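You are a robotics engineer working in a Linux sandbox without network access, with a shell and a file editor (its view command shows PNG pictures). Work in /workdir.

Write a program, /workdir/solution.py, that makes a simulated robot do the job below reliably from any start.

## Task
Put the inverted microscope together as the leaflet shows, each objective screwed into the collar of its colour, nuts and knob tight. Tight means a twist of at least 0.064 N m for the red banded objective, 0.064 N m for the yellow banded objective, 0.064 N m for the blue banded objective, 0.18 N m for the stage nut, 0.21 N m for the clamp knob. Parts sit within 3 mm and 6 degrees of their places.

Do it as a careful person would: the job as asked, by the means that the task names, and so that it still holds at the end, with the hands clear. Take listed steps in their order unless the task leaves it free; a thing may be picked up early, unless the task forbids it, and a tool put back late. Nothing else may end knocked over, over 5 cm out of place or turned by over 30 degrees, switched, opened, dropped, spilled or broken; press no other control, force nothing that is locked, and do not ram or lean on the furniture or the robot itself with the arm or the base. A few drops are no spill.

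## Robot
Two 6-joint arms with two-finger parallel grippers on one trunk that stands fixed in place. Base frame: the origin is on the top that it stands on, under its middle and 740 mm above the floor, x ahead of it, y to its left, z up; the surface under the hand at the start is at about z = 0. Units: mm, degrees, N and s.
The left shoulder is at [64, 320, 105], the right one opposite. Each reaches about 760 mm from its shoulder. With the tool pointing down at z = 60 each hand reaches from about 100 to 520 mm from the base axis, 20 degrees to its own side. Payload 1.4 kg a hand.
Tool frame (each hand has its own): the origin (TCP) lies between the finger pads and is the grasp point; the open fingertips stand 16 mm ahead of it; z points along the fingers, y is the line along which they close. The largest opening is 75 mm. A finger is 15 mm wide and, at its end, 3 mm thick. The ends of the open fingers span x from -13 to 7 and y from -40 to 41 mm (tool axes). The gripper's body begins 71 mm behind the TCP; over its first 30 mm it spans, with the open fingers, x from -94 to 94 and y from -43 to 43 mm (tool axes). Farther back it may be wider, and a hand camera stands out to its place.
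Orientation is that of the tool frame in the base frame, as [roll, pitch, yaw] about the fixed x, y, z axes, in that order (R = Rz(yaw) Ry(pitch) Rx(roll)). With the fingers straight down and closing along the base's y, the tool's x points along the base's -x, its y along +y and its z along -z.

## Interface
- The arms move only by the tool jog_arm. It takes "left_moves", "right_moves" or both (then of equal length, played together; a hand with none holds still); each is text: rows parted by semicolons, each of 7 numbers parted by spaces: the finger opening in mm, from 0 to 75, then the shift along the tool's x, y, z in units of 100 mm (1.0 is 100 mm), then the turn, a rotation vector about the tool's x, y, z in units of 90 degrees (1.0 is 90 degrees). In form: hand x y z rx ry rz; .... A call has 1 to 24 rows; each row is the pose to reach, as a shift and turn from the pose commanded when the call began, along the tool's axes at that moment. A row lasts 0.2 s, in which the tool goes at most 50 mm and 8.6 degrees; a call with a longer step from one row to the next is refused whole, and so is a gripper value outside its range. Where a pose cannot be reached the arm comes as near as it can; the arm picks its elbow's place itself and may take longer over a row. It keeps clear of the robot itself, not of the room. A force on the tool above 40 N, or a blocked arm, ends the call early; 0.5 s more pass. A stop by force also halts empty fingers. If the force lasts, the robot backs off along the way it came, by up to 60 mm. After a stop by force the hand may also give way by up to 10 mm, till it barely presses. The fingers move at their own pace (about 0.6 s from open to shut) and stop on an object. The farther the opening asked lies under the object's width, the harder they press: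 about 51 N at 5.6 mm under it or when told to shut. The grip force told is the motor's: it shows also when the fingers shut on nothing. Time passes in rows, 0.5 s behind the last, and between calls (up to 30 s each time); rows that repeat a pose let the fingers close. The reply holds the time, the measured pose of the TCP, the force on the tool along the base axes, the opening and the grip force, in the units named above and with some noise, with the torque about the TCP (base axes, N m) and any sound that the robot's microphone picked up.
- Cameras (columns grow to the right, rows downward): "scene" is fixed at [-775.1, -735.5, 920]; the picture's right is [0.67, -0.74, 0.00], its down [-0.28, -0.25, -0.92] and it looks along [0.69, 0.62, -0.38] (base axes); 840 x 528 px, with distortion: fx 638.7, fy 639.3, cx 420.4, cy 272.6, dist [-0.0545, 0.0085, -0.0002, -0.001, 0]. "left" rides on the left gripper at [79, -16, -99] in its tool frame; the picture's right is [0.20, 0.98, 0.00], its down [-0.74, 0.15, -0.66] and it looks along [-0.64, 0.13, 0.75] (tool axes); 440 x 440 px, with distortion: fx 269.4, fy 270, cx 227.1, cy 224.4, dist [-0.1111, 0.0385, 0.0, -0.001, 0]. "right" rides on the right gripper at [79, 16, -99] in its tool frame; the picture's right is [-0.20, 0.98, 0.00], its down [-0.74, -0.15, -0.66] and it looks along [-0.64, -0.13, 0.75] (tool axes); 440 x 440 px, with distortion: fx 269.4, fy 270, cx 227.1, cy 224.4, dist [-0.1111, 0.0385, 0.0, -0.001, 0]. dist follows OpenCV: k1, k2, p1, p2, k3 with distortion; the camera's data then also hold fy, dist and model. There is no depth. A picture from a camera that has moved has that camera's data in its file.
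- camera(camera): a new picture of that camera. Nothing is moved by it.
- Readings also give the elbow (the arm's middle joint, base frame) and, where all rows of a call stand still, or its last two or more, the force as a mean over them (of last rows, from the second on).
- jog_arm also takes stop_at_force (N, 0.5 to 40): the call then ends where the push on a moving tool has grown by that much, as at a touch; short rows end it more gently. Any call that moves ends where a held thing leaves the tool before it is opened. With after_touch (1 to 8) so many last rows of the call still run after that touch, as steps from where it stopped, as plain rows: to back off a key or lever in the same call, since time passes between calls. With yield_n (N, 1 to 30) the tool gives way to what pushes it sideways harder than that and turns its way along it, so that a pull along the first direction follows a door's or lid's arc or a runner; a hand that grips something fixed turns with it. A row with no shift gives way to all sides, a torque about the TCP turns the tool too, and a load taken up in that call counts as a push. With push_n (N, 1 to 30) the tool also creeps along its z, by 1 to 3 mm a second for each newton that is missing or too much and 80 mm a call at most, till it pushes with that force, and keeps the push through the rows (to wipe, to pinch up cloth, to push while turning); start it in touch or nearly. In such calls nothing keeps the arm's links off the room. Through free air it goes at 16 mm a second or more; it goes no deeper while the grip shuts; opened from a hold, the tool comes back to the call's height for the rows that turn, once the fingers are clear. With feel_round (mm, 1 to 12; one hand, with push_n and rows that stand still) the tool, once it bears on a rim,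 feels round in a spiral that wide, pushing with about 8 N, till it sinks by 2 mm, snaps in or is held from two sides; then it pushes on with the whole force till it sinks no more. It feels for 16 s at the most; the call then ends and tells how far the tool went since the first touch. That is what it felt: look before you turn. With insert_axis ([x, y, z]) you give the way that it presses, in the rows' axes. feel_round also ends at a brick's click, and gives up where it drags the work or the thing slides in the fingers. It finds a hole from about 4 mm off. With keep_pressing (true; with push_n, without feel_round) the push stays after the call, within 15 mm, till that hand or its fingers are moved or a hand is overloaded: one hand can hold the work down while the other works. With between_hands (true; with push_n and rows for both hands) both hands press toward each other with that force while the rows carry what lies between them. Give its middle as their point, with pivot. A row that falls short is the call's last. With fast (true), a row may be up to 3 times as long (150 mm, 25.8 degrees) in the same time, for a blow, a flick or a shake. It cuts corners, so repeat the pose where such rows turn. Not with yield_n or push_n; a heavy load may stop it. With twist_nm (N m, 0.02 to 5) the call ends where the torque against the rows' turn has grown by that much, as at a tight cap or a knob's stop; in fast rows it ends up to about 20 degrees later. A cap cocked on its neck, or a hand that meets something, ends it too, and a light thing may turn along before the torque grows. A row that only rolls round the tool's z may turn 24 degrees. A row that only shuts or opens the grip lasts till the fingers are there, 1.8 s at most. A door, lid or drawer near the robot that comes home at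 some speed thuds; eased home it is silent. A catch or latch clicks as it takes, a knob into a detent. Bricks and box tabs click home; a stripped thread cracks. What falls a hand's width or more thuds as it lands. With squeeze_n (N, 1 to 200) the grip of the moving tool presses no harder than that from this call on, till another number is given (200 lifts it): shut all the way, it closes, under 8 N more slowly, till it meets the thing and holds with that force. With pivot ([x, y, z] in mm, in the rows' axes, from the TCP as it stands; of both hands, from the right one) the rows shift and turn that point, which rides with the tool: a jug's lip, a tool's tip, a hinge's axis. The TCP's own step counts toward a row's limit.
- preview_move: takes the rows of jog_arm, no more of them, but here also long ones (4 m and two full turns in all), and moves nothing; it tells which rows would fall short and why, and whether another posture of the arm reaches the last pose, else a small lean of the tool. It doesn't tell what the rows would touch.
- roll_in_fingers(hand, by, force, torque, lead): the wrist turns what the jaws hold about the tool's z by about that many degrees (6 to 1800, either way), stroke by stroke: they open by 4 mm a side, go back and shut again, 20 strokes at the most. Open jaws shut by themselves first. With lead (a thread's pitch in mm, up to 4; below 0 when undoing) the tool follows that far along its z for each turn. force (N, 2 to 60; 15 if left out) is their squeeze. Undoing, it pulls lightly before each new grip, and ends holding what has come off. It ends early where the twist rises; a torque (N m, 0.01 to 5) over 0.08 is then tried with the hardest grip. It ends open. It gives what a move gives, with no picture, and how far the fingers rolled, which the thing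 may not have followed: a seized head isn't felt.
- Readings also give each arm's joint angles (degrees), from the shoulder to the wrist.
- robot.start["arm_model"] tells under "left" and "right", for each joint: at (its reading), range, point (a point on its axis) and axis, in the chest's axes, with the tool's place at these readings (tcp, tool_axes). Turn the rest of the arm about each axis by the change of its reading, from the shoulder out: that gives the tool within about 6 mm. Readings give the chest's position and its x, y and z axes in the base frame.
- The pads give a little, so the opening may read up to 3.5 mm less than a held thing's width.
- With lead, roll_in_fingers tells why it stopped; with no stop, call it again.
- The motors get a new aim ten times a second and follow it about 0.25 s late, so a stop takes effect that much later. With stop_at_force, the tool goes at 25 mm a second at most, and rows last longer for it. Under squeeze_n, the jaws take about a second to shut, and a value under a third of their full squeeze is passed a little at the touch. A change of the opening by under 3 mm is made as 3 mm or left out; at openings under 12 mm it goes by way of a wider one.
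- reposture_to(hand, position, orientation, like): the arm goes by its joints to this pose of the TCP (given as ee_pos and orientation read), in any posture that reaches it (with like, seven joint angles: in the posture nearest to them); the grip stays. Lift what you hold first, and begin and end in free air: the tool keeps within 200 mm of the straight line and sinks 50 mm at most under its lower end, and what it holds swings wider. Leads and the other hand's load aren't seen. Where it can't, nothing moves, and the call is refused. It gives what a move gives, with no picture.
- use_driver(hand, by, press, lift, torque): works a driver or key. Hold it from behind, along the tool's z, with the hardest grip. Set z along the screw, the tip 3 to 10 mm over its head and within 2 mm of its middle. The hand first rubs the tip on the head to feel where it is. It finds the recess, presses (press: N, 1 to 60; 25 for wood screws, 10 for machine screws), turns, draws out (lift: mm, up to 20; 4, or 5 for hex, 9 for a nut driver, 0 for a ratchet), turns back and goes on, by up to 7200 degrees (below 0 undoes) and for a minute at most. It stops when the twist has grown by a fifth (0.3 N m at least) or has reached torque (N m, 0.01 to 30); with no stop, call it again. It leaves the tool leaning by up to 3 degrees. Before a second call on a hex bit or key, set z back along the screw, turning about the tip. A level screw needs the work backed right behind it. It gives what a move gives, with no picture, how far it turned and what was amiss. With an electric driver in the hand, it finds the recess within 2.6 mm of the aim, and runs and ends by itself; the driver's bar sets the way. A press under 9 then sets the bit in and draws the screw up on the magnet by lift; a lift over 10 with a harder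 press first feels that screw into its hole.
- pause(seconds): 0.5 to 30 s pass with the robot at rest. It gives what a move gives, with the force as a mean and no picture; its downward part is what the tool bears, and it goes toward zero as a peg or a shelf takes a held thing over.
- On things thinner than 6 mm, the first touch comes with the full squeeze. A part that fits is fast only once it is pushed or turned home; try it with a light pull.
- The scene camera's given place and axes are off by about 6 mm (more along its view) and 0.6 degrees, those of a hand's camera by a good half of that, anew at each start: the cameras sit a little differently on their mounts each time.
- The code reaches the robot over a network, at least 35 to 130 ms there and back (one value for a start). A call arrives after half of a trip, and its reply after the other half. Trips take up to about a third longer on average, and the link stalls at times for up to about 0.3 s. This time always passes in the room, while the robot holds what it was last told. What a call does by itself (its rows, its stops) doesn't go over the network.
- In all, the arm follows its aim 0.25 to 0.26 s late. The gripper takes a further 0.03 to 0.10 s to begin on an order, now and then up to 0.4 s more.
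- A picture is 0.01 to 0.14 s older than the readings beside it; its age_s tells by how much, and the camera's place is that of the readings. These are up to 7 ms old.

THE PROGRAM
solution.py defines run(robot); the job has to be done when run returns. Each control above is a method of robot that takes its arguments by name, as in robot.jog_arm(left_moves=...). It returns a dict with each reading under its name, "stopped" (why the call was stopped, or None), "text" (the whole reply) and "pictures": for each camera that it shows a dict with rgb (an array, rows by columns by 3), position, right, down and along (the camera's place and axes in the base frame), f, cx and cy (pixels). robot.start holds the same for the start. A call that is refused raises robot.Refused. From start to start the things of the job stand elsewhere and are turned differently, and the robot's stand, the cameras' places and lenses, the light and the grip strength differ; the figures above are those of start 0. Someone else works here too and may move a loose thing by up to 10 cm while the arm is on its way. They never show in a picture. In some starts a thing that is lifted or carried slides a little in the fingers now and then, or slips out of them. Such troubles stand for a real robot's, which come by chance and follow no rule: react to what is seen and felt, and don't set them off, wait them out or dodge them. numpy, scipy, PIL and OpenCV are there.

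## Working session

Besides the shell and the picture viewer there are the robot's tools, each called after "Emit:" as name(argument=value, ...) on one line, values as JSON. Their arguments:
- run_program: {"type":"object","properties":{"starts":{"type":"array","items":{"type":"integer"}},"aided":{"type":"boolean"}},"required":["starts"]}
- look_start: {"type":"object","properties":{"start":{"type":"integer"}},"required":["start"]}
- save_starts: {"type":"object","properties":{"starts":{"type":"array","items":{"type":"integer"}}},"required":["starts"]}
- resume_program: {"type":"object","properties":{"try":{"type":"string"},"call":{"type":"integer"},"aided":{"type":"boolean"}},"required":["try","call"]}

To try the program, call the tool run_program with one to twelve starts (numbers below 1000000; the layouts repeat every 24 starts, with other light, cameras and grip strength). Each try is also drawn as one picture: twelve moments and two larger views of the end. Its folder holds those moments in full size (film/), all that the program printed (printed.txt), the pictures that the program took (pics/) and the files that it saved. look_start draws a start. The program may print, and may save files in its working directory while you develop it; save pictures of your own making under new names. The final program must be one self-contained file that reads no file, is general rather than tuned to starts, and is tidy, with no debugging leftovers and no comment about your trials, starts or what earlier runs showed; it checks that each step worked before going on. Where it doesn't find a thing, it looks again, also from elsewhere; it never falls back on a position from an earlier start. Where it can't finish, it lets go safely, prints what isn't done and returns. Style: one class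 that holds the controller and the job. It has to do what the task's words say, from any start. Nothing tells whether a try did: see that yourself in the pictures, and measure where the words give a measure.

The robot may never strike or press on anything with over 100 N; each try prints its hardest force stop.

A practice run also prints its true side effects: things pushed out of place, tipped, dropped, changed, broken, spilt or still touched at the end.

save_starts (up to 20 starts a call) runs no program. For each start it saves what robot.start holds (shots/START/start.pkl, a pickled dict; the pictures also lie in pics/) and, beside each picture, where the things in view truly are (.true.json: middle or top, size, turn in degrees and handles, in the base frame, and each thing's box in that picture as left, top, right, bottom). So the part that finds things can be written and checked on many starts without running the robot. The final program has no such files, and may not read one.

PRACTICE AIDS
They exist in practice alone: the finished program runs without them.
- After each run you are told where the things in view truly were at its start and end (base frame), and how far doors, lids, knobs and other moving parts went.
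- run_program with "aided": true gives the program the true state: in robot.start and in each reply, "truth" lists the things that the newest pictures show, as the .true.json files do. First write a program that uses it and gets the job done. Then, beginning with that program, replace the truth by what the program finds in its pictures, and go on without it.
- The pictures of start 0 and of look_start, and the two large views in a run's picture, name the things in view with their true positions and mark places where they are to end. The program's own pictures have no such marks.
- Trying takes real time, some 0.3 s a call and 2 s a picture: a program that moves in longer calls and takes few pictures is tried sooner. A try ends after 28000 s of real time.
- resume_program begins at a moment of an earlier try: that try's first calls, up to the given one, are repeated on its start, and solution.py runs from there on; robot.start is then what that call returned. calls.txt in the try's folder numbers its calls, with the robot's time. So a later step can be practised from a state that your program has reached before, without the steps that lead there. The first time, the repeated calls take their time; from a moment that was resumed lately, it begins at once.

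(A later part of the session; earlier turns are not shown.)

View /workdir/v/a.png

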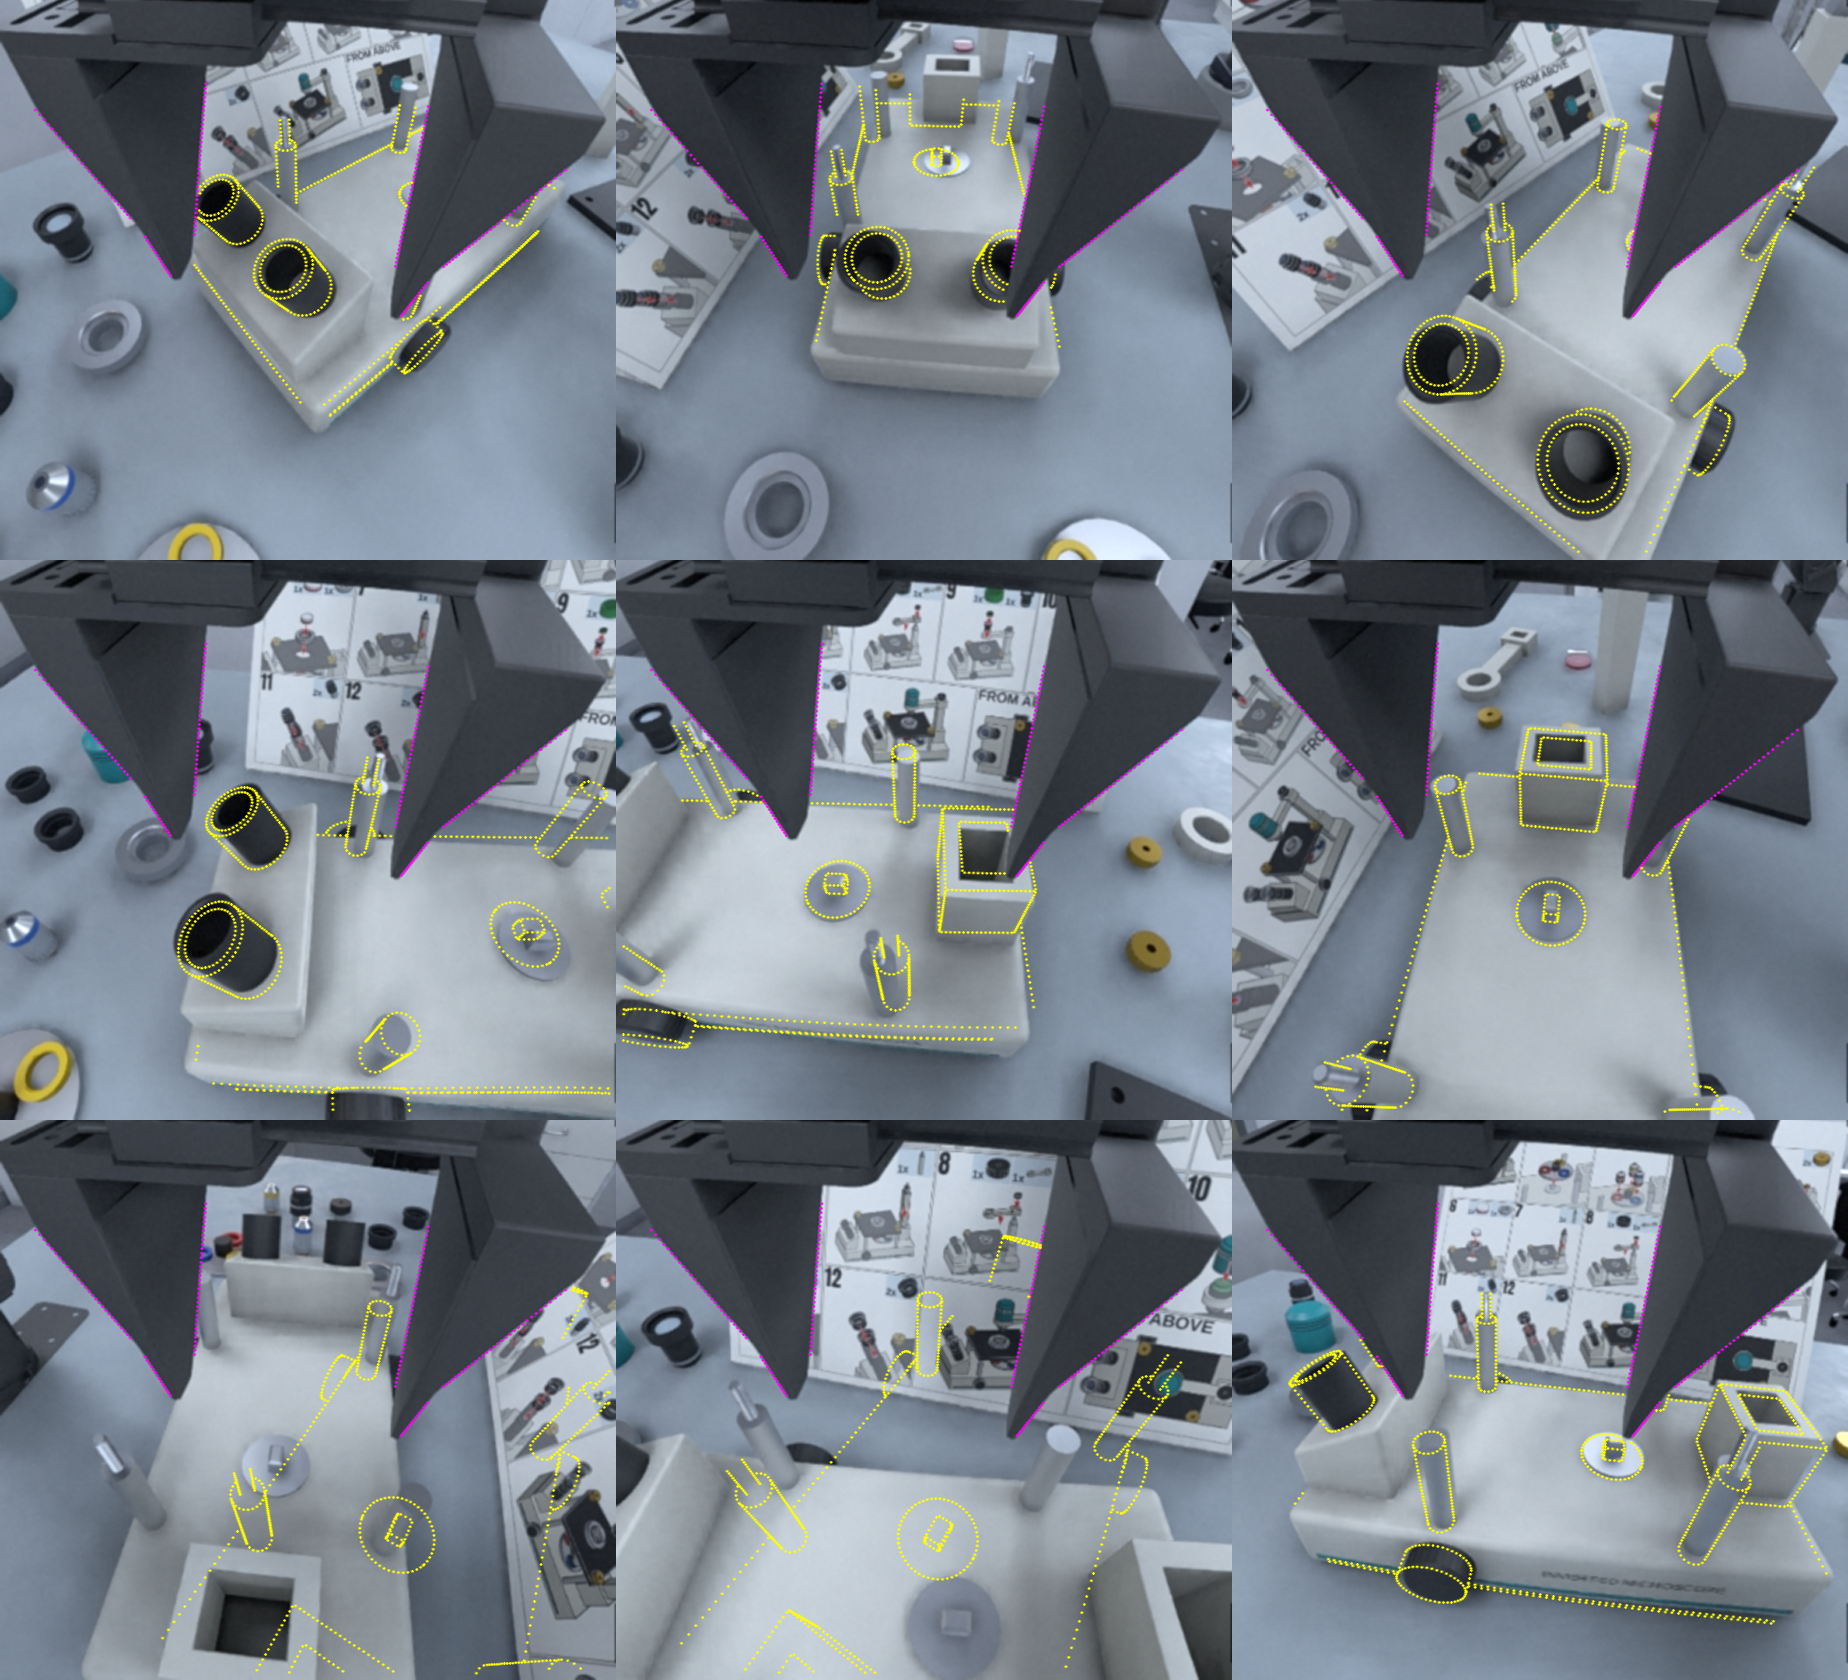

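```bash
cd /workdir && ls -la . src dev runs && cat src/a_head.py
```

```text
.:
total 44
drwxr-xr-x  9 agent agent 4096 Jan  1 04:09 .
drwxr-xr-x 22 root  root  4096 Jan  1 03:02 ..
drwxr-xr-x  2 agent agent 4096 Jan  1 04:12 dev
drwxr-xr-x  2 agent agent 4096 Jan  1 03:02 pics
drwxr-xr-x  6 agent agent 4096 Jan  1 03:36 runs
drwxr-xr-x 22 agent agent 4096 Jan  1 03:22 shots
-rw-r--r--  1 agent agent 6010 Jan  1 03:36 solution.py
drwxr-xr-x  2 agent agent 4096 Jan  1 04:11 src
drwxr-xr-x  3 agent agent 4096 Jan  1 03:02 start0
drwxr-xr-x  2 agent agent 4096 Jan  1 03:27 v

dev:
total 26708
drwxr-xr-x 2 agent agent     4096 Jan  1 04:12 .
drwxr-xr-x 9 agent agent     4096 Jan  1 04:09 ..
-rw-r--r-- 1 agent agent     3358 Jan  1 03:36 base.py
-rw-r--r-- 1 agent agent      396 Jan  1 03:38 cal0.pkl
-rw-r--r-- 1 agent agent     2217 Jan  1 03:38 data0.py
-rw-r--r-- 1 agent agent      577 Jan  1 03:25 e1.py
-rw-r--r-- 1 agent agent     2145 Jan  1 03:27 e2.py
-rw-r--r-- 1 agent agent     1261 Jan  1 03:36 e3.py
-rw-r--r-- 1 agent agent     2432 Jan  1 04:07 fing.pkl
-rw-r--r-- 1 agent agent     3953 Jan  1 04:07 fing.py
-rw-r--r-- 1 agent agent     3205 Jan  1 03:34 fitd.py
-rw-r--r-- 1 agent agent     8159 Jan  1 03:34 geo.py
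-rw-r--r-- 1 agent agent     1391 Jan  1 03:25 kin.py
-rw-r--r-- 1 agent agent     2065 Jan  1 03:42 kin2.py
-rw-r--r-- 1 agent agent      216 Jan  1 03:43 kin3.py
-rw-r--r-- 1 agent agent      809 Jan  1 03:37 mont.py
-rw-r--r-- 1 agent agent     1473 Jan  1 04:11 off.py
-rw-r--r-- 1 agent agent    35495 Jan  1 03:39 parts0.pkl
-rw-r--r-- 1 agent agent     5120 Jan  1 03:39 parts0.py
-rw-r--r-- 1 agent agent    36912 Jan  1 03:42 parts1.pkl
-rw-r--r-- 1 agent agent     1593 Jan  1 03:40 parts1.py
-rw-r--r-- 1 agent agent     1411 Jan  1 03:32 pick.py
-rw-r--r-- 1 agent agent 26972399 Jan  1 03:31 sfm.pkl
-rw-r--r-- 1 agent agent     1299 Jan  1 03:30 sfm.py
-rw-r--r-- 1 agent agent     2902 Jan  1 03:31 sfm2.py
-rw-r--r-- 1 agent agent   125445 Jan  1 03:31 sfm3.pkl
-rw-r--r-- 1 agent agent     1592 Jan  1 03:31 sfm3.py
-rw-r--r-- 1 agent agent     1622 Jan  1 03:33 stand0.py
-rw-r--r-- 1 agent agent    13963 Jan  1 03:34 stand1.pkl
-rw-r--r-- 1 agent agent     2616 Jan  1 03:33 stand1.py
-rw-r--r-- 1 agent agent    12542 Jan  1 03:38 stand2.pkl
-rw-r--r-- 1 agent agent     1427 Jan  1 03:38 stand2.py
-rw-r--r-- 1 agent agent      289 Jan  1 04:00 t1.py
-rw-r--r-- 1 agent agent      332 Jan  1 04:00 t2.py
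-rw-r--r-- 1 agent agent      940 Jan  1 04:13 t3.py
-rw-r--r-- 1 agent agent      591 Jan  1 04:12 t4.py
-rw-r--r-- 1 agent agent      367 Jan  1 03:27 zoom.py

runs:
total 24
drwxr-xr-x 6 agent agent 4096 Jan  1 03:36 .
drwxr-xr-x 9 agent agent 4096 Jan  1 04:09 ..
drwxr-xr-x 3 agent agent 4096 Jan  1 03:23 002_start1
drwxr-xr-x 4 agent agent 4096 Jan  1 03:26 003_start0
drwxr-xr-x 4 agent agent 4096 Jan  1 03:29 004_start0
drwxr-xr-x 4 agent agent 4096 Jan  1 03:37 005_start0

src:
total 56
drwxr-xr-x 2 agent agent  4096 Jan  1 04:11 .
drwxr-xr-x 9 agent agent  4096 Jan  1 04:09 ..
-rw-r--r-- 1 agent agent 25979 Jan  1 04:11 a_head.py
-rw-r--r-- 1 agent agent 19588 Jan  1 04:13 b_see.py
"""Puts the inverted microscope together as its leaflet shows.

The hand cameras are matched against models of the stand, the parts and the
fingers. One Kalman filter turns those matches into the poses of all things and
into the errors of both arms, so every picture also improves the calibration.
Lengths are in mm and angles in degrees; poses are 4 x 4 matrices.
"""
from types import SimpleNamespace as Record

import cv2
import numpy as np
from scipy.spatial import cKDTree
from scipy.spatial.transform import Rotation

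X, Y, Z = np.eye(3)


# ---------------------------------------------------------------- poses

def pose(place=(0, 0, 0), turn=(0, 0, 0)):
    """Pose from a position and a rotation vector; both may be stacks."""
    place, turn = np.broadcast_arrays(np.asarray(place, float), np.asarray(turn, float))
    out = np.zeros(place.shape[:-1] + (4, 4))
    out[..., :3, :3] = Rotation.from_rotvec(np.radians(turn).reshape(-1, 3)).as_matrix().reshape(place.shape + (3,))
    out[..., :3, 3] = place
    out[..., 3, 3] = 1
    return out


def spin(axis, angle):
    return pose(turn=np.multiply.outer(angle, axis))


def shift(axis, length):
    return pose(np.multiply.outer(length, axis))


def twist(six):
    return pose(six[..., :3], six[..., 3:])


def untwist(frame):
    turn = Rotation.from_matrix(frame[..., :3, :3].reshape(-1, 3, 3)).as_rotvec(degrees=True)
    return np.concatenate([frame[..., :3, 3], turn.reshape(frame.shape[:-2] + (3,))], -1)


def inverse(frame):
    return np.linalg.inv(frame)


def carry(frame, points):
    """Points given in a frame, expressed in the frame's parent."""
    return np.asarray(points, float) @ np.swapaxes(frame[..., :3, :3], -1, -2) + frame[..., None, :3, 3]


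def norm(vectors):
    return np.linalg.norm(vectors, axis=-1)


def unit(vectors):
    return vectors / np.maximum(norm(vectors), 1e-9)[..., None]


def screws(frame):
    """World motions (velocity at the origin, turn) for 1 mm or 1 degree along each axis of a frame."""
    axes = frame[:3, :3]
    return np.block([[axes, np.cross(frame[:3, 3], np.radians(axes).T).T], [0 * axes, np.radians(axes)]])


def grid(*ranges):
    return np.stack(np.meshgrid(*ranges, indexing='ij'), -1).reshape(-1, len(ranges))


# ---------------------------------------------------------------- models

# Colour of each material against the table's: log red/green, log blue/green and
# log brightness, then the spread of the hue and of the brightness.
COLOURS = np.array([
    [0., 0., -.05, .05, .35],
    [.02, -.01, -.05, .07, .55],
    [.06, -.08, 0., .045, .5],
    [.02, 0., -1.25, .12, .45],
    [.9, -.06, -.7, .4, .6],
    [.22, -1.1, -.1, .45, .6],
    [-.45, .5, -.5, .27, .6],
    [.27, -.85, -.45, .35, .6],
    [-.65, -.48, -.7, .3, .7],
    [-.9, .02, -.55, .3, .5],
    [.48, .05, -.2, .22, .6]])
TABLE, STEEL, CREAM, BLACK, RED, YELLOW, BLUE, BRASS, GREEN, TEAL, PINK = range(len(COLOURS))
SOFT = 'no sharp edge'


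def lathe(*profile, frame=np.eye(4), solid=True):
    """A turned body. The profile runs up its outside and down its inside: (radius, height, material onward)."""
    origin, (across, along, axis) = frame[:3, 3], frame[:3, :3].T
    cones = [[*origin, *axis, *a[:2], *b[:2], a[2]] for a, b in zip(profile, profile[1:])]
    arcs = [[*origin + axis * z, *across * r, *along * r] for r, z, *rest in profile if r and SOFT not in rest]
    radii, heights = np.array([point[:2] for point in profile]).T
    middle = frame @ shift(Z, (heights.max() + heights.min()) / 2)
    return dict(cones=cones, arcs=arcs, solids=[[*inverse(middle)[:3].flat, radii.max(), 0, np.ptp(heights) / 2]] * solid)


def corners(x0, x1, y, z):
    return np.array([(x0, -y, z), (x1, -y, z), (x1, y, z), (x0, y, z)], float)


def band(first, second, material, edges=''):
    """Four faces between two rings of corners, with edges on the first ring (a), the second (b) or between (c)."""
    a, b = np.roll(first, -1, 0), np.roll(second, -1, 0)
    ends = dict(a=np.c_[first, a], b=np.c_[second, b], c=np.c_[first, second])
    return dict(quads=np.c_[first, a, b, second, [material] * 4], lines=[line for key in edges for line in ends[key]])


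def block(x0, x1, y, z0, z1, material, edges='abc', hole=None, solid=True):
    """A box, with an upright rectangular hole (half length, half width) if one is given."""
    top, x = corners(x0, x1, y, z1), (x0 + x1) / 2
    dx, dy = hole or (0, 0)
    mouth = corners(x - dx, x + dx, dy, z1)
    pieces = [band(corners(x0, x1, y, z0), top, material, edges), band(top, mouth, material, 'b' * bool(hole))]
    if hole:
        pieces.append(band(mouth, corners(x - dx, x + dx, dy, z0), material))
    box = [*pose((-x, 0, -(z0 + z1) / 2))[:3].flat, (x1 - x0) / 2, y, (z1 - z0) / 2]
    return merged(*pieces, dict(solids=[box] * solid))


def merged(*pieces):
    widths = dict(cones=11, quads=13, arcs=9, lines=6, solids=15)
    return {key: np.array([row for piece in pieces for row in piece.get(key, ())], float).reshape(-1, width)
            for key, width in widths.items()}


def model(*pieces):
    """Faces (cones, quads), edges (arcs, lines), solids to keep clear of, and a ball round it all."""
    body = Record(**merged(*pieces))
    ends = np.r_[body.cones[:, [0, 1, 2, 3, 4, 5, 6, 7]], body.cones[:, [0, 1, 2, 3, 4, 5, 8, 9]]]
    points = np.r_[ends[:, :3] + ends[:, 3:6] * ends[:, 7:], body.quads[:, :12].reshape(-1, 3)]
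    reach = np.r_[ends[:, 6], np.zeros(4 * len(body.quads))]
    body.centre = (points.min(0) + points.max(0)) / 2
    body.radius = (norm(points - body.centre) + reach).max()
    return body


def edge_points(body, eye, density):
    """Points, tangents and curve numbers of a model's edges and outlines, about `density` to a radian of view."""
    walls = body.cones[body.cones[:, 9] > body.cones[:, 7]]
    origin, axis, (r0, z0, r1, z1) = walls[:, :3], walls[:, 3:6], walls[:, 6:10].T[..., None]
    height = ((eye - origin) * axis).sum(1, keepdims=True)
    toward = eye - origin - axis * height
    cos = np.clip((r0 + (r1 - r0) * (height - z0) / (z1 - z0)) / (norm(toward)[:, None] + 1e-6), -1, 1)
    lines = [body.lines]
    for side in (1, -1):
        out = unit(toward) * cos + side * np.cross(axis, unit(toward)) * np.sqrt(1 - cos ** 2)
        lines.append(np.c_[origin + axis * z0 + out * r0, origin + axis * z1 + out * r1][abs(cos[:, 0]) < .99])
    lines = np.vstack(lines)
    curves = np.r_[body.arcs, np.c_[lines[:, :3], lines[:, 3:] - lines[:, :3], 0 * lines[:, :3]]]
    is_arc = np.arange(len(curves)) < len(body.arcs)
    length = norm(curves[:, 3:6]) * np.where(is_arc, 2 * np.pi, 1)
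    counts = np.clip(np.round(length * density / norm(curves[:, :3] - eye)), 0, 70).astype(int)
    curve = np.repeat(np.arange(len(curves)), counts)
    t = ((np.arange(len(curve)) - (np.cumsum(counts) - counts)[curve] + .5) / counts[curve])[:, None]
    start, u, v = np.split(curves[curve], 3, axis=1)
    cos, sin, is_arc = np.cos(2 * np.pi * t), np.sin(2 * np.pi * t), is_arc[curve, None]
    return start + np.where(is_arc, u * cos + v * sin, u * t), unit(np.where(is_arc, v * cos - u * sin, u)), curve


def hits(body, eye, rays):
    """Distance to the first face of a model along each ray, and that face's material."""
    with np.errstate(all='ignore'):
        axis, offset, (r0, z0, r1, z1) = body.cones[:, 3:6], eye - body.cones[:, :3], body.cones[:, 6:10].T
        height, climb = (offset * axis).sum(1), rays @ axis.T
        ee, ed, dd = (offset ** 2).sum(1) - height ** 2, rays @ offset.T - climb * height, 1 - climb ** 2
        slope = (r1 - r0) / (z1 - z0)
        radius = r0 + slope * (height - z0)
        a, b = dd - (slope * climb) ** 2, ed - radius * slope * climb
        root = np.sqrt(b * b - a * (ee - radius ** 2) - .05 * abs(a))
        flat = (z0 - height) / climb
        r = np.sqrt(ee + 2 * flat * ed + flat ** 2 * dd)
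        cones = np.where((z0 == z1) & ((r - r0) * (r - r1) <= 0) & (flat > 0), flat, np.inf)
        for t in ((-b - root) / a, (root - b) / a):
            z = height + t * climb
            cones = np.where(((z - z0) * (z - z1) <= 0) & (t > 0) & (t < cones), t, cones)
        quad = body.quads[:, :12].reshape(-1, 4, 3) - eye
        normal = np.cross(quad[:, 2] - quad[:, 0], quad[:, 3] - quad[:, 1])
        t = (quad[:, 0] * normal).sum(1) / (rays @ normal.T)
        side = [rays @ np.cross(quad[:, i - 1], quad[:, i]).T for i in range(4)]
        within = (np.minimum.reduce(side) >= -1e-6) | (np.maximum.reduce(side) <= 1e-6)
        depths = np.c_[cones, np.where(within & (t > 0), t, np.inf)]
    return depths.min(1), np.r_[body.cones[:, 10], body.quads[:, 12]].astype(int)[depths.argmin(1)]


TUBES = [pose((-138.9, y, 121.5), -25 * Y) for y in (32, -32)]
STUDS = [(-67.5, 62), (67.5, -62)]
COLLARS = {RED: spin(Z, 180) @ shift(X, 28), YELLOW: spin(Z, 60) @ shift(X, 28), BLUE: spin(Z, -60) @ shift(X, 28)}


def stand_model():
    """The stand, seen from the middle of its four posts; x points from the eyepiece tubes to the pillar's socket."""
    pieces = [block(-155.1, 140.7, 75, 0, 44, CREAM, ''), block(-149.1, 134.7, 69, 44, 50, CREAM, ''),
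              lathe((19.85, 50, STEEL, SOFT), (19.85, 52.2, STEEL), (0, 52.2), frame=shift(X, 28)),
              block(22, 34, 4, 52, 62.3, STEEL), block(90.8, 134.4, 25.8, 50, 99.8, CREAM, hole=(13.15, 16.16)),
              block(-150, -97, 59.6, 50, 77, CREAM, ''), block(-106, -97, 59.6, 77, 106, CREAM, ''),
              band(corners(-150, -97, 59.6, 77), corners(-98, -97, 59.6, 107), CREAM)]
    for side, x, tube in zip((1, -1), (-149.1, 134.7), TUBES):
        rounding = dict(solid=False)
        pieces += [
            lathe((6, -147, CREAM, SOFT), (6, 132, SOFT), frame=pose((0, 69 * side, 44), 90 * Y), **rounding),
            lathe((6, -67, CREAM, SOFT), (6, 67, SOFT), frame=pose((x, 0, 44), 90 * X), **rounding),
            lathe((14.86, -31.7, BLACK), (14.86, 0, BLACK), (11.7, 0, BLACK), (11.7, -25, BLACK, SOFT), (0, -25), frame=tube),
            lathe((18.9, 75, BLACK), (18.9, 87.2, BLACK), (0, 87.2), frame=pose((-67.6, 0, 28), -90 * side * X)),
            dict(lines=[(-140, 75.2 * side, z, 125, 75.2 * side, z) for z in (8, 10.9)])]
    pieces += [lathe((6.95, 50, STEEL), (6.95, 110, STEEL), (0, 110), frame=pose((x, y, 0)))
               for x in (67.5, -67.5) for y in (62, -62)]
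    pieces += [lathe((3, 110, STEEL, SOFT), (3, 131.3, STEEL, SOFT), (0, 132), frame=pose((x, y, 0))) for x, y in STUDS]
    return model(*pieces)


def finger_model(side):
    """One finger in the tool's axes, with its pad at y = 0."""
    def ring(z, far, thick):
        return np.array([(6.6, 0, z), (6.6, side * thick, z), (far, side * thick, z), (far, side * (8 - z) / 18, z)])

    rings = [ring(15.5, -3.5, 2.3), ring(-12.5, -28.7, 7.1), ring(-56, -68.3, 25.3), ring(-64, -75, 25.3)]
    lines = np.array([(6.6, 2.92, 12, 6.6, 6.68, -9), (6.9, 8.37, -16, 6.6, 23.71, -52),
                      (-10.05, -.29, 8, -58.22, 2.77, -45)])
    return model(*[band(a, b, BLACK) for a, b in zip(rings, rings[1:])], dict(lines=lines * ([1, side, 1] * 2)))


def objective_model(height, colour):
    return model(lathe((8.2, 0, BRASS), (8.2, 5, STEEL, SOFT), (11.3, 5, STEEL), (11.2, height - 14, colour),
                       (11.2, height - 8, STEEL), (11.2, height - 7.2, STEEL, SOFT), (4.9, height, STEEL),
                       (2.7, height, BLACK), (0, height)))


def nut_model(radius, height, material):
    return model(lathe((radius, 0, material), (radius, height, material), (3, height, BLACK), (0, height)))


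STAND = stand_model()
FINGERS = [finger_model(1), finger_model(-1)]
PALM = model(block(-94, 8, 70, -110, -62, BLACK, ''), band(corners(-94, 8, 70, -62), corners(-94, 8, 0, -62), BLACK))
MODELS = {
    'stand': STAND,
    'nosepiece': model(
        lathe((42.75, 0, STEEL), (42.75, 6.1, STEEL), (0, 6.1)),
        lathe((10.6, 6.1, BLACK), (10.6, 25, BLACK), (0, 25)),
        *[lathe((14.2, 6.1, colour), (14.2, 12.75, colour), (9.24, 12.75, colour), (9.24, 6.1), frame=frame)
          for colour, frame in COLLARS.items()]),
    'red objective': objective_model(33, RED),
    'yellow objective': objective_model(39, YELLOW),
    'blue objective': objective_model(45, BLUE),
    'stage plate': model(
        band(corners(-80, 80, 75, 0), corners(-80, 80, 75, 10), BLACK, 'abc'),
        band(corners(-80, 80, 75, 10), corners(-30, 30, 30, 10), BLACK),
        lathe((45, 10, BLACK, SOFT), (22, 10, BLACK), (22, 0), solid=False),
        *[lathe((3.6, 10, BLACK), (3.6, 0, SOFT), frame=pose((x, y, 0)), solid=False) for x, y in STUDS],
        dict(solids=block(-80, 80, 75, 0, 10, BLACK)['solids'])),
    'stage nut': nut_model(13, 14, BRASS),
    'dish ring': model(lathe((21.6, 0, STEEL), (21.6, 7, STEEL, SOFT), (29, 7, STEEL), (29, 17, STEEL), (18.8, 17, STEEL),
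                             (18, 12, STEEL, SOFT), (13.85, 12, STEEL), (13.85, 0))),
    'culture dish': model(lathe((17.4, 1.2, PINK), (17.4, 6.1, PINK), (0, 6.1)),
                          dict(solids=lathe((17.5, 0, PINK), (17.5, 13))['solids'])),
    'lamp pillar': model(block(-13, 13, 16, 0, 146, CREAM), block(-8.15, 8.15, 11.05, 146, 165.3, STEEL),
                         lathe((3, 165.3, STEEL, SOFT), (3, 180.3, STEEL, SOFT), (0, 181))),
    'lamp arm': model(lathe((26, 0, CREAM), (26, 16.3, CREAM), (15.7, 16.3, CREAM), (15.7, 0)),
                      block(23.4, 94.6, 11.3, 1, 15.7, CREAM, 'ab'),
                      block(94.6, 130.3, 19.7, 0, 22, CREAM, hole=(8.2, 11.2))),
    'clamp knob': nut_model(15.85, 15, BLACK),
    'condenser': model(lathe((11.7, 0, BLACK), (14.75, 3.8, BLACK, SOFT), (14.75, 7.4, STEEL), (14.75, 10.75, BLACK),
                             (14.75, 36.2, BLACK, SOFT), (19.85, 36.2, BLACK), (19.85, 48, BLACK), (16.3, 48, BLACK),
                             (16.3, 42.3, BLACK, SOFT), (10.75, 42.3, STEEL), (0, 42.3))),
    'light filter': model(lathe((15.8, 0, GREEN), (15.8, 14, GREEN), (12.9, 14, GREEN), (0, 14))),
    'lamp housing': model(lathe((24.75, 0, TEAL), (24.75, 43.8, TEAL), (18.9, 50, TEAL), (0, 50))),
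    'eyepiece': model(lathe((11.3, 0, STEEL), (11.3, 22, BLACK, SOFT), (14.85, 22, BLACK), (14.85, 31, STEEL),
                            (14.85, 33, BLACK), (14.85, 43.8, BLACK), (11.85, 43.8, BLACK, SOFT), (11.85, 54, BLACK),
                            (7.8, 54, STEEL), (0, 54))),
    'eyecup': model(lathe((16.25, 0, BLACK), (16.25, 12, BLACK, SOFT), (19, 14.65, BLACK), (19, 20, BLACK),
                          (14, 20, BLACK), (13.4, 12, BLACK, SOFT), (13.4, 0))),
}


# ---------------------------------------------------------------- the arms

# Each joint's place in the frame before it, and its axis: heading, shoulder,
# elbow, wrist pitch, wrist side, roll.
JOINTS = [((0, 0, 0), Z), ((20, 0, 105), Y), ((0, 0, 264), Y), ((-60, 0, 245), Y), ((0, 0, 74), -X), ((0, 0, 0), Z)]
TOOL = pose((44, 0, 165.9))
LIMITS = np.array([(-140, 140), (-86, 116), (5, 172), (-86, 86), (-85, 85), (-115, 115)])
MIDDLE = np.array([0, 20, 90, 60, 0, 0])

# An arm's errors, as slices of its share of the filter's state: a small shift
# and turn ahead of each joint and of the tool, each joint's gain, bend and
# sag, the camera's mount, and the drift that none of these explain.
LINKS, GAIN, BEND, SAG, MOUNT, DRIFT = (slice(*ends) for ends in ((0, 42), (42, 48), (48, 54), (54, 60), (60, 66), (66, 72)))
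ARM_SPREAD = np.r_[
    (2, 2, 3, 1, 1, 2), (.5, .5, .5, .15, 2, .15), (.5, .5, .5, .15, 2, .15), (.5, .5, .5, .15, 2, .15),
    (.5, .5, .5, 2, .15, .15), (.5, .5, .5, .15, .15, 2), (.5, .5, .5, .15, .15, .15),
    [1.] * 6, [.3] * 6, (0, .3, .3, .3, 0, 0), (3, 3, 4, .25, .25, .25), (.35, .35, .35, .12, .12, .12)]


def chain(base, joints, errors=np.zeros(len(ARM_SPREAD))):
    """Frames of the six joints and of the tool. Joints or errors may be stacks."""
    offset = (joints - MIDDLE) / 100
    lean = np.sin(np.radians(np.cumsum(joints * [0, 1, 1, 1, 0, 0], -1)))
    load = np.cumsum(lean[..., ::-1] * [0, 0, .3, .5, .5, 0], -1)[..., ::-1]
    joints = joints + errors[..., GAIN] * offset + errors[..., BEND] * offset ** 2 + errors[..., SAG] * load
    slips = twist(errors[..., LINKS].reshape(errors.shape[:-1] + (7, 6)))
    frames = [base]
    for i, (place, axis) in enumerate(JOINTS):
        frames.append(frames[-1] @ pose(place) @ slips[..., i, :, :] @ spin(axis, joints[..., i]))
    return frames[1:] + [frames[-1] @ TOOL @ slips[..., 6, :, :] @ twist(errors[..., DRIFT])]


def solve(base, tool):
    """Joint angles for tool poses, and how many degrees they have to spare (below zero: out of reach)."""
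    wrist = inverse(base) @ tool @ inverse(TOOL)
    place = wrist[..., :3, 3]
    heading = np.degrees(np.arctan2(place[..., 1], place[..., 0]))
    axes = spin(Z, -heading) @ wrist
    pitch = np.arctan2(axes[..., 0, 2], axes[..., 2, 2]) % (2 * np.pi)
    side = np.degrees(np.arcsin(np.clip(axes[..., 1, 2], -1, 1)))
    roll = np.degrees(np.arctan2(-axes[..., 0, 1] * np.cos(pitch) + axes[..., 2, 1] * np.sin(pitch),
                                 axes[..., 0, 0] * np.cos(pitch) - axes[..., 2, 0] * np.sin(pitch)))
    out, up = axes[..., 0, 3] - 20 - 74 * np.sin(pitch), axes[..., 2, 3] - 105 - 74 * np.cos(pitch)
    upper, fore = 264, np.hypot(60, 245)
    bend = np.arccos(np.clip((out ** 2 + up ** 2 - upper ** 2 - fore ** 2) / (2 * upper * fore), -1, 1))
    shoulder = np.degrees(np.arctan2(out, up) - np.arctan2(fore * np.sin(bend), upper + fore * np.cos(bend)))
    elbow = np.degrees(bend + np.arctan2(60, 245))
    joints = np.stack([heading, shoulder, elbow, np.degrees(pitch) - shoulder - elbow, side, roll], -1)
    spare = np.minimum(joints - LIMITS[:, 0], LIMITS[:, 1] - joints).min(-1)
    return joints, np.minimum(spare, np.degrees(bend) - 15)


def project(view, points):
    """Pixels of points given in the camera's frame."""
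    depth = np.maximum(points[..., 2], 1)
    x, y = points[..., 0] / depth, points[..., 1] / depth
    r = np.minimum(x * x + y * y, 2.5)
    k1, k2, p1, p2 = view.distortion[:4].tolist()
    (fx, _, cx), (_, fy, cy) = view.lens[:2].tolist()
    scale = 1 + (k1 + k2 * r) * r + 2 * (p1 * y + p2 * x)
    return np.stack([(x * scale + p2 * r) * fx + cx, (y * scale + p1 * r) * fy + cy], -1)


def rays_of(view, pixels):
    flat = cv2.undistortPoints(np.asarray(pixels, float).reshape(-1, 1, 2), view.lens, view.distortion)[:, 0]
    return unit(np.c_[flat, np.ones(len(flat))])


def in_picture(view, pixels):
    return ((pixels > 4) & (pixels < np.array(view.image.shape[1::-1]) - 5)).all(-1)


def sample(image, pixels):
    pixels = pixels.astype(np.float32)
    return cv2.remap(image, pixels[..., 0], pixels[..., 1], cv2.INTER_CUBIC, borderMode=cv2.BORDER_REPLICATE)


def cast(scene, rays):
    """Depth, material and owner of what each ray from the camera meets. The scene lists (model, pose in the camera)."""
    depth, material, owner = np.full(len(rays), np.inf), np.full(len(rays), TABLE), np.full(len(rays), -1)
    for index, (body, frame) in enumerate(scene):
        centre = carry(frame, [body.centre])[0]
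        spare = centre @ centre - body.radius ** 2
        near = np.flatnonzero(rays @ centre > (np.sqrt(spare) if spare > 0 else -np.inf))
        if len(near):
            distance, found = hits(body, inverse(frame)[:3, 3], rays[near] @ frame[:3, :3])
            first = distance < depth[near]
            depth[near[first]], material[near[first]], owner[near[first]] = distance[first], found[first], index
    return depth, material, owner


def subset(record, keep):
    return Record(**{key: value[keep] for key, value in vars(record).items()})


def trace(view, scene, subjects, spacing=4., aside=2., framed=True):
    """The edge points of some of a scene's things that the camera should see, with the materials on both sides."""
    focal, parts = view.lens[0, 0], []
    for index in subjects:
        body, frame = scene[index]
        local, tangent, curve = edge_points(body, inverse(frame)[:3, 3], focal / spacing)
        parts.append((local, carry(frame, local), tangent @ frame[:3, :3].T, curve + 1000 * index))
    local, point, tangent, curve = map(np.concatenate, zip(*parts))
    pixel, distance = project(view, point), norm(point)
    along = project(view, point + .1 * tangent) - pixel
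    edges = Record(local=local, point=point, pixel=pixel, normal=unit(along)[:, ::-1] * [1, -1], curve=curve, owner=curve // 1000)
    edges = subset(edges, (point[:, 2] > 20) & (norm(along) * distance > .025 * focal) & (in_picture(view, pixel) | (not framed)))
    edges = subset(edges, cast(scene, unit(edges.point))[0] > norm(edges.point) - .8)
    step = np.c_[edges.normal, 0 * edges.curve] * edges.point[:, 2:] * aside / focal
    depth, material, owner = (x.reshape(2, -1).T for x in cast(scene, unit(np.r_[edges.point - step, edges.point + step])))
    edges.sides = material
    covered = (owner != edges.owner[:, None]) & (depth < norm(edges.point)[:, None] - 5)
    return subset(edges, ~covered.any(1))


def colour_steps(edges):
    """The change of log colour to expect across each edge."""
    red, blue, light = COLOURS[:, :3].T
    colours = np.c_[red, 0 * red, blue] + (light - (red + blue) / 3)[:, None]
    return colours[edges.sides[:, 1]] - colours[edges.sides[:, 0]]


def elbow_room(edges):
    """Pixels from each edge point to the next parallel edge that could be taken for it, backward and forward."""
    a, b = cKDTree(edges.pixel).query_pairs(9, output_type='ndarray').T
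    a, b = np.r_[a, b], np.r_[b, a]
    strong, apart, normal = norm(colour_steps(edges)) > .5, edges.pixel[b] - edges.pixel[a], edges.normal[a]
    across = (apart * normal).sum(1)
    rival = ((edges.curve[a] != edges.curve[b]) & (abs((normal * edges.normal[b]).sum(1)) > .9)
             & (norm(apart) ** 2 - across ** 2 < 6) & ~strong[a])
    room = np.full((len(strong), 2), 99.)
    np.minimum.at(room, (a[rival], (across[rival] > 0).astype(int)), abs(across[rival]))
    return room


def measure(view, edges, pixel, reach, room=None):
    """Offset along the normal to the likeliest edge in the picture, and a weight from 0 (none) to 1 (clear)."""
    steps = np.arange(-reach - 1, reach + 1.01, .5)
    line = pixel[:, None] + edges.normal[:, None] * steps[:, None]
    profile = sum(sample(view.image, line + edges.normal[:, None, ::-1] * [k, -k]) for k in (-1.2, 0, 1.2)) / 3
    slope, expected = profile[:, 2:] - profile[:, :-2], colour_steps(edges)
    signed = (slope * unit(expected)[:, None]).sum(2)
    strength = np.where(norm(expected)[:, None] > .5, np.maximum(signed, 0), norm(slope)) / np.sqrt(3) / view.grain
    before, here, after, steps = strength[:, :-2], strength[:, 1:-1], strength[:, 2:], steps[2:-2]
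    peak = (here >= before) & (here > after) & (here > 1) & in_picture(view, line[:, 2:-2])
    if room is not None:
        peak &= (steps > -room[:, :1] / 2) & (steps < room[:, 1:] / 2)
    merit = peak * np.sqrt(np.minimum(here, 12)) * np.exp(-.5 * (steps / (.6 * reach)) ** 2)
    best = np.arange(len(pixel)), merit.argmax(1)
    fine = .25 * (before - after)[best] / np.minimum((before + after - 2 * here)[best], -1e-6)
    return np.where(merit[best] > 0, steps[best[1]] + fine, reach), np.minimum(here[best] / 5, 1) * (merit[best] > 0)


def hues(image):
    """Log red/green, log blue/green and log brightness of each pixel."""
    logs = np.log(cv2.GaussianBlur(image, (0, 0), .7) + 8)
    return np.dstack([logs[..., 0] - logs[..., 1], logs[..., 2] - logs[..., 1], np.log(np.exp(logs).mean(2))])


def likeness(view, slack):
    """Maps of how well each pixel, or one within `slack`, shows each material and each of eight edge directions."""
    if slack not in view.maps:
        tone = hues(view.image) - view.table
        maps = [1 / (1 + (((tone[..., :2] - colour[:2]) ** 2).sum(2) / colour[3] ** 2
                          + ((tone[..., 2] - colour[2]) / colour[4]) ** 2) ** 2 / 6) for colour in COLOURS.astype(np.float32)]
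        smooth = cv2.GaussianBlur(view.image, (0, 0), .6)
        across, down = (cv2.Sobel(smooth, cv2.CV_32F, *order, scale=1 / 8) for order in ((1, 0), (0, 1)))
        pixels = np.dstack(np.meshgrid(*map(np.arange, view.image.shape[1::-1])))
        for angle in np.arange(8) * np.pi / 8:
            cos, sin = float(np.cos(angle)), float(np.sin(angle))
            steep = norm(across * cos + down * sin)
            crest = np.all([steep >= sample(steep, pixels + [k * cos, k * sin]) for k in (1, -1)], 0)
            clear = (steep - 1.3 * norm(down * cos - across * sin)) / view.grain
            maps.append(crest * np.clip(clear / 1.5 - .2, 0, 1))
        disc = cv2.getStructuringElement(cv2.MORPH_ELLIPSE, (2 * slack + 1,) * 2)
        maps[len(COLOURS):] = [cv2.dilate(m, disc) for m in maps[len(COLOURS):]]
        view.maps[slack] = np.array([cv2.GaussianBlur(m, (0, 0), .5 * slack) for m in maps], np.float32)
    return view.maps[slack]


def rate(view, edges, frames, slack):
    """How well traced edges agree with the picture at each of many poses in the camera, from 0 to 1."""
    maps = likeness(view, slack)
    pixel = project(view, carry(frames, edges.local).astype(np.float32))
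    shown = in_picture(view, pixel)

    def read(layer, where):
        u, v = np.clip(where + .5, 0, np.array(maps.shape[:0:-1]) - 1).astype(int).transpose(2, 0, 1)
        return maps[layer, v, u], view.open[v, u]

    direction = np.round(np.arctan2(edges.normal[:, 1], edges.normal[:, 0]) * 8 / np.pi).astype(int) % 8
    edge, free = read(direction + len(COLOURS), pixel)
    colour = [read(edges.sides[:, i], pixel + k * (slack + 1) * edges.normal)[0] for i, k in enumerate((-1, 1))]
    weight = np.where(edges.sides[:, 0] == edges.sides[:, 1], .4, 1)
    seen = weight * shown * free
    agreement = (.15 + .85 * edge) * (.1 + .9 * colour[0]) ** .5 * (.1 + .9 * colour[1]) ** .5
    return (agreement * seen).sum(1) / (.75 * seen.sum(1) + .25 * weight.sum() + 2)
```

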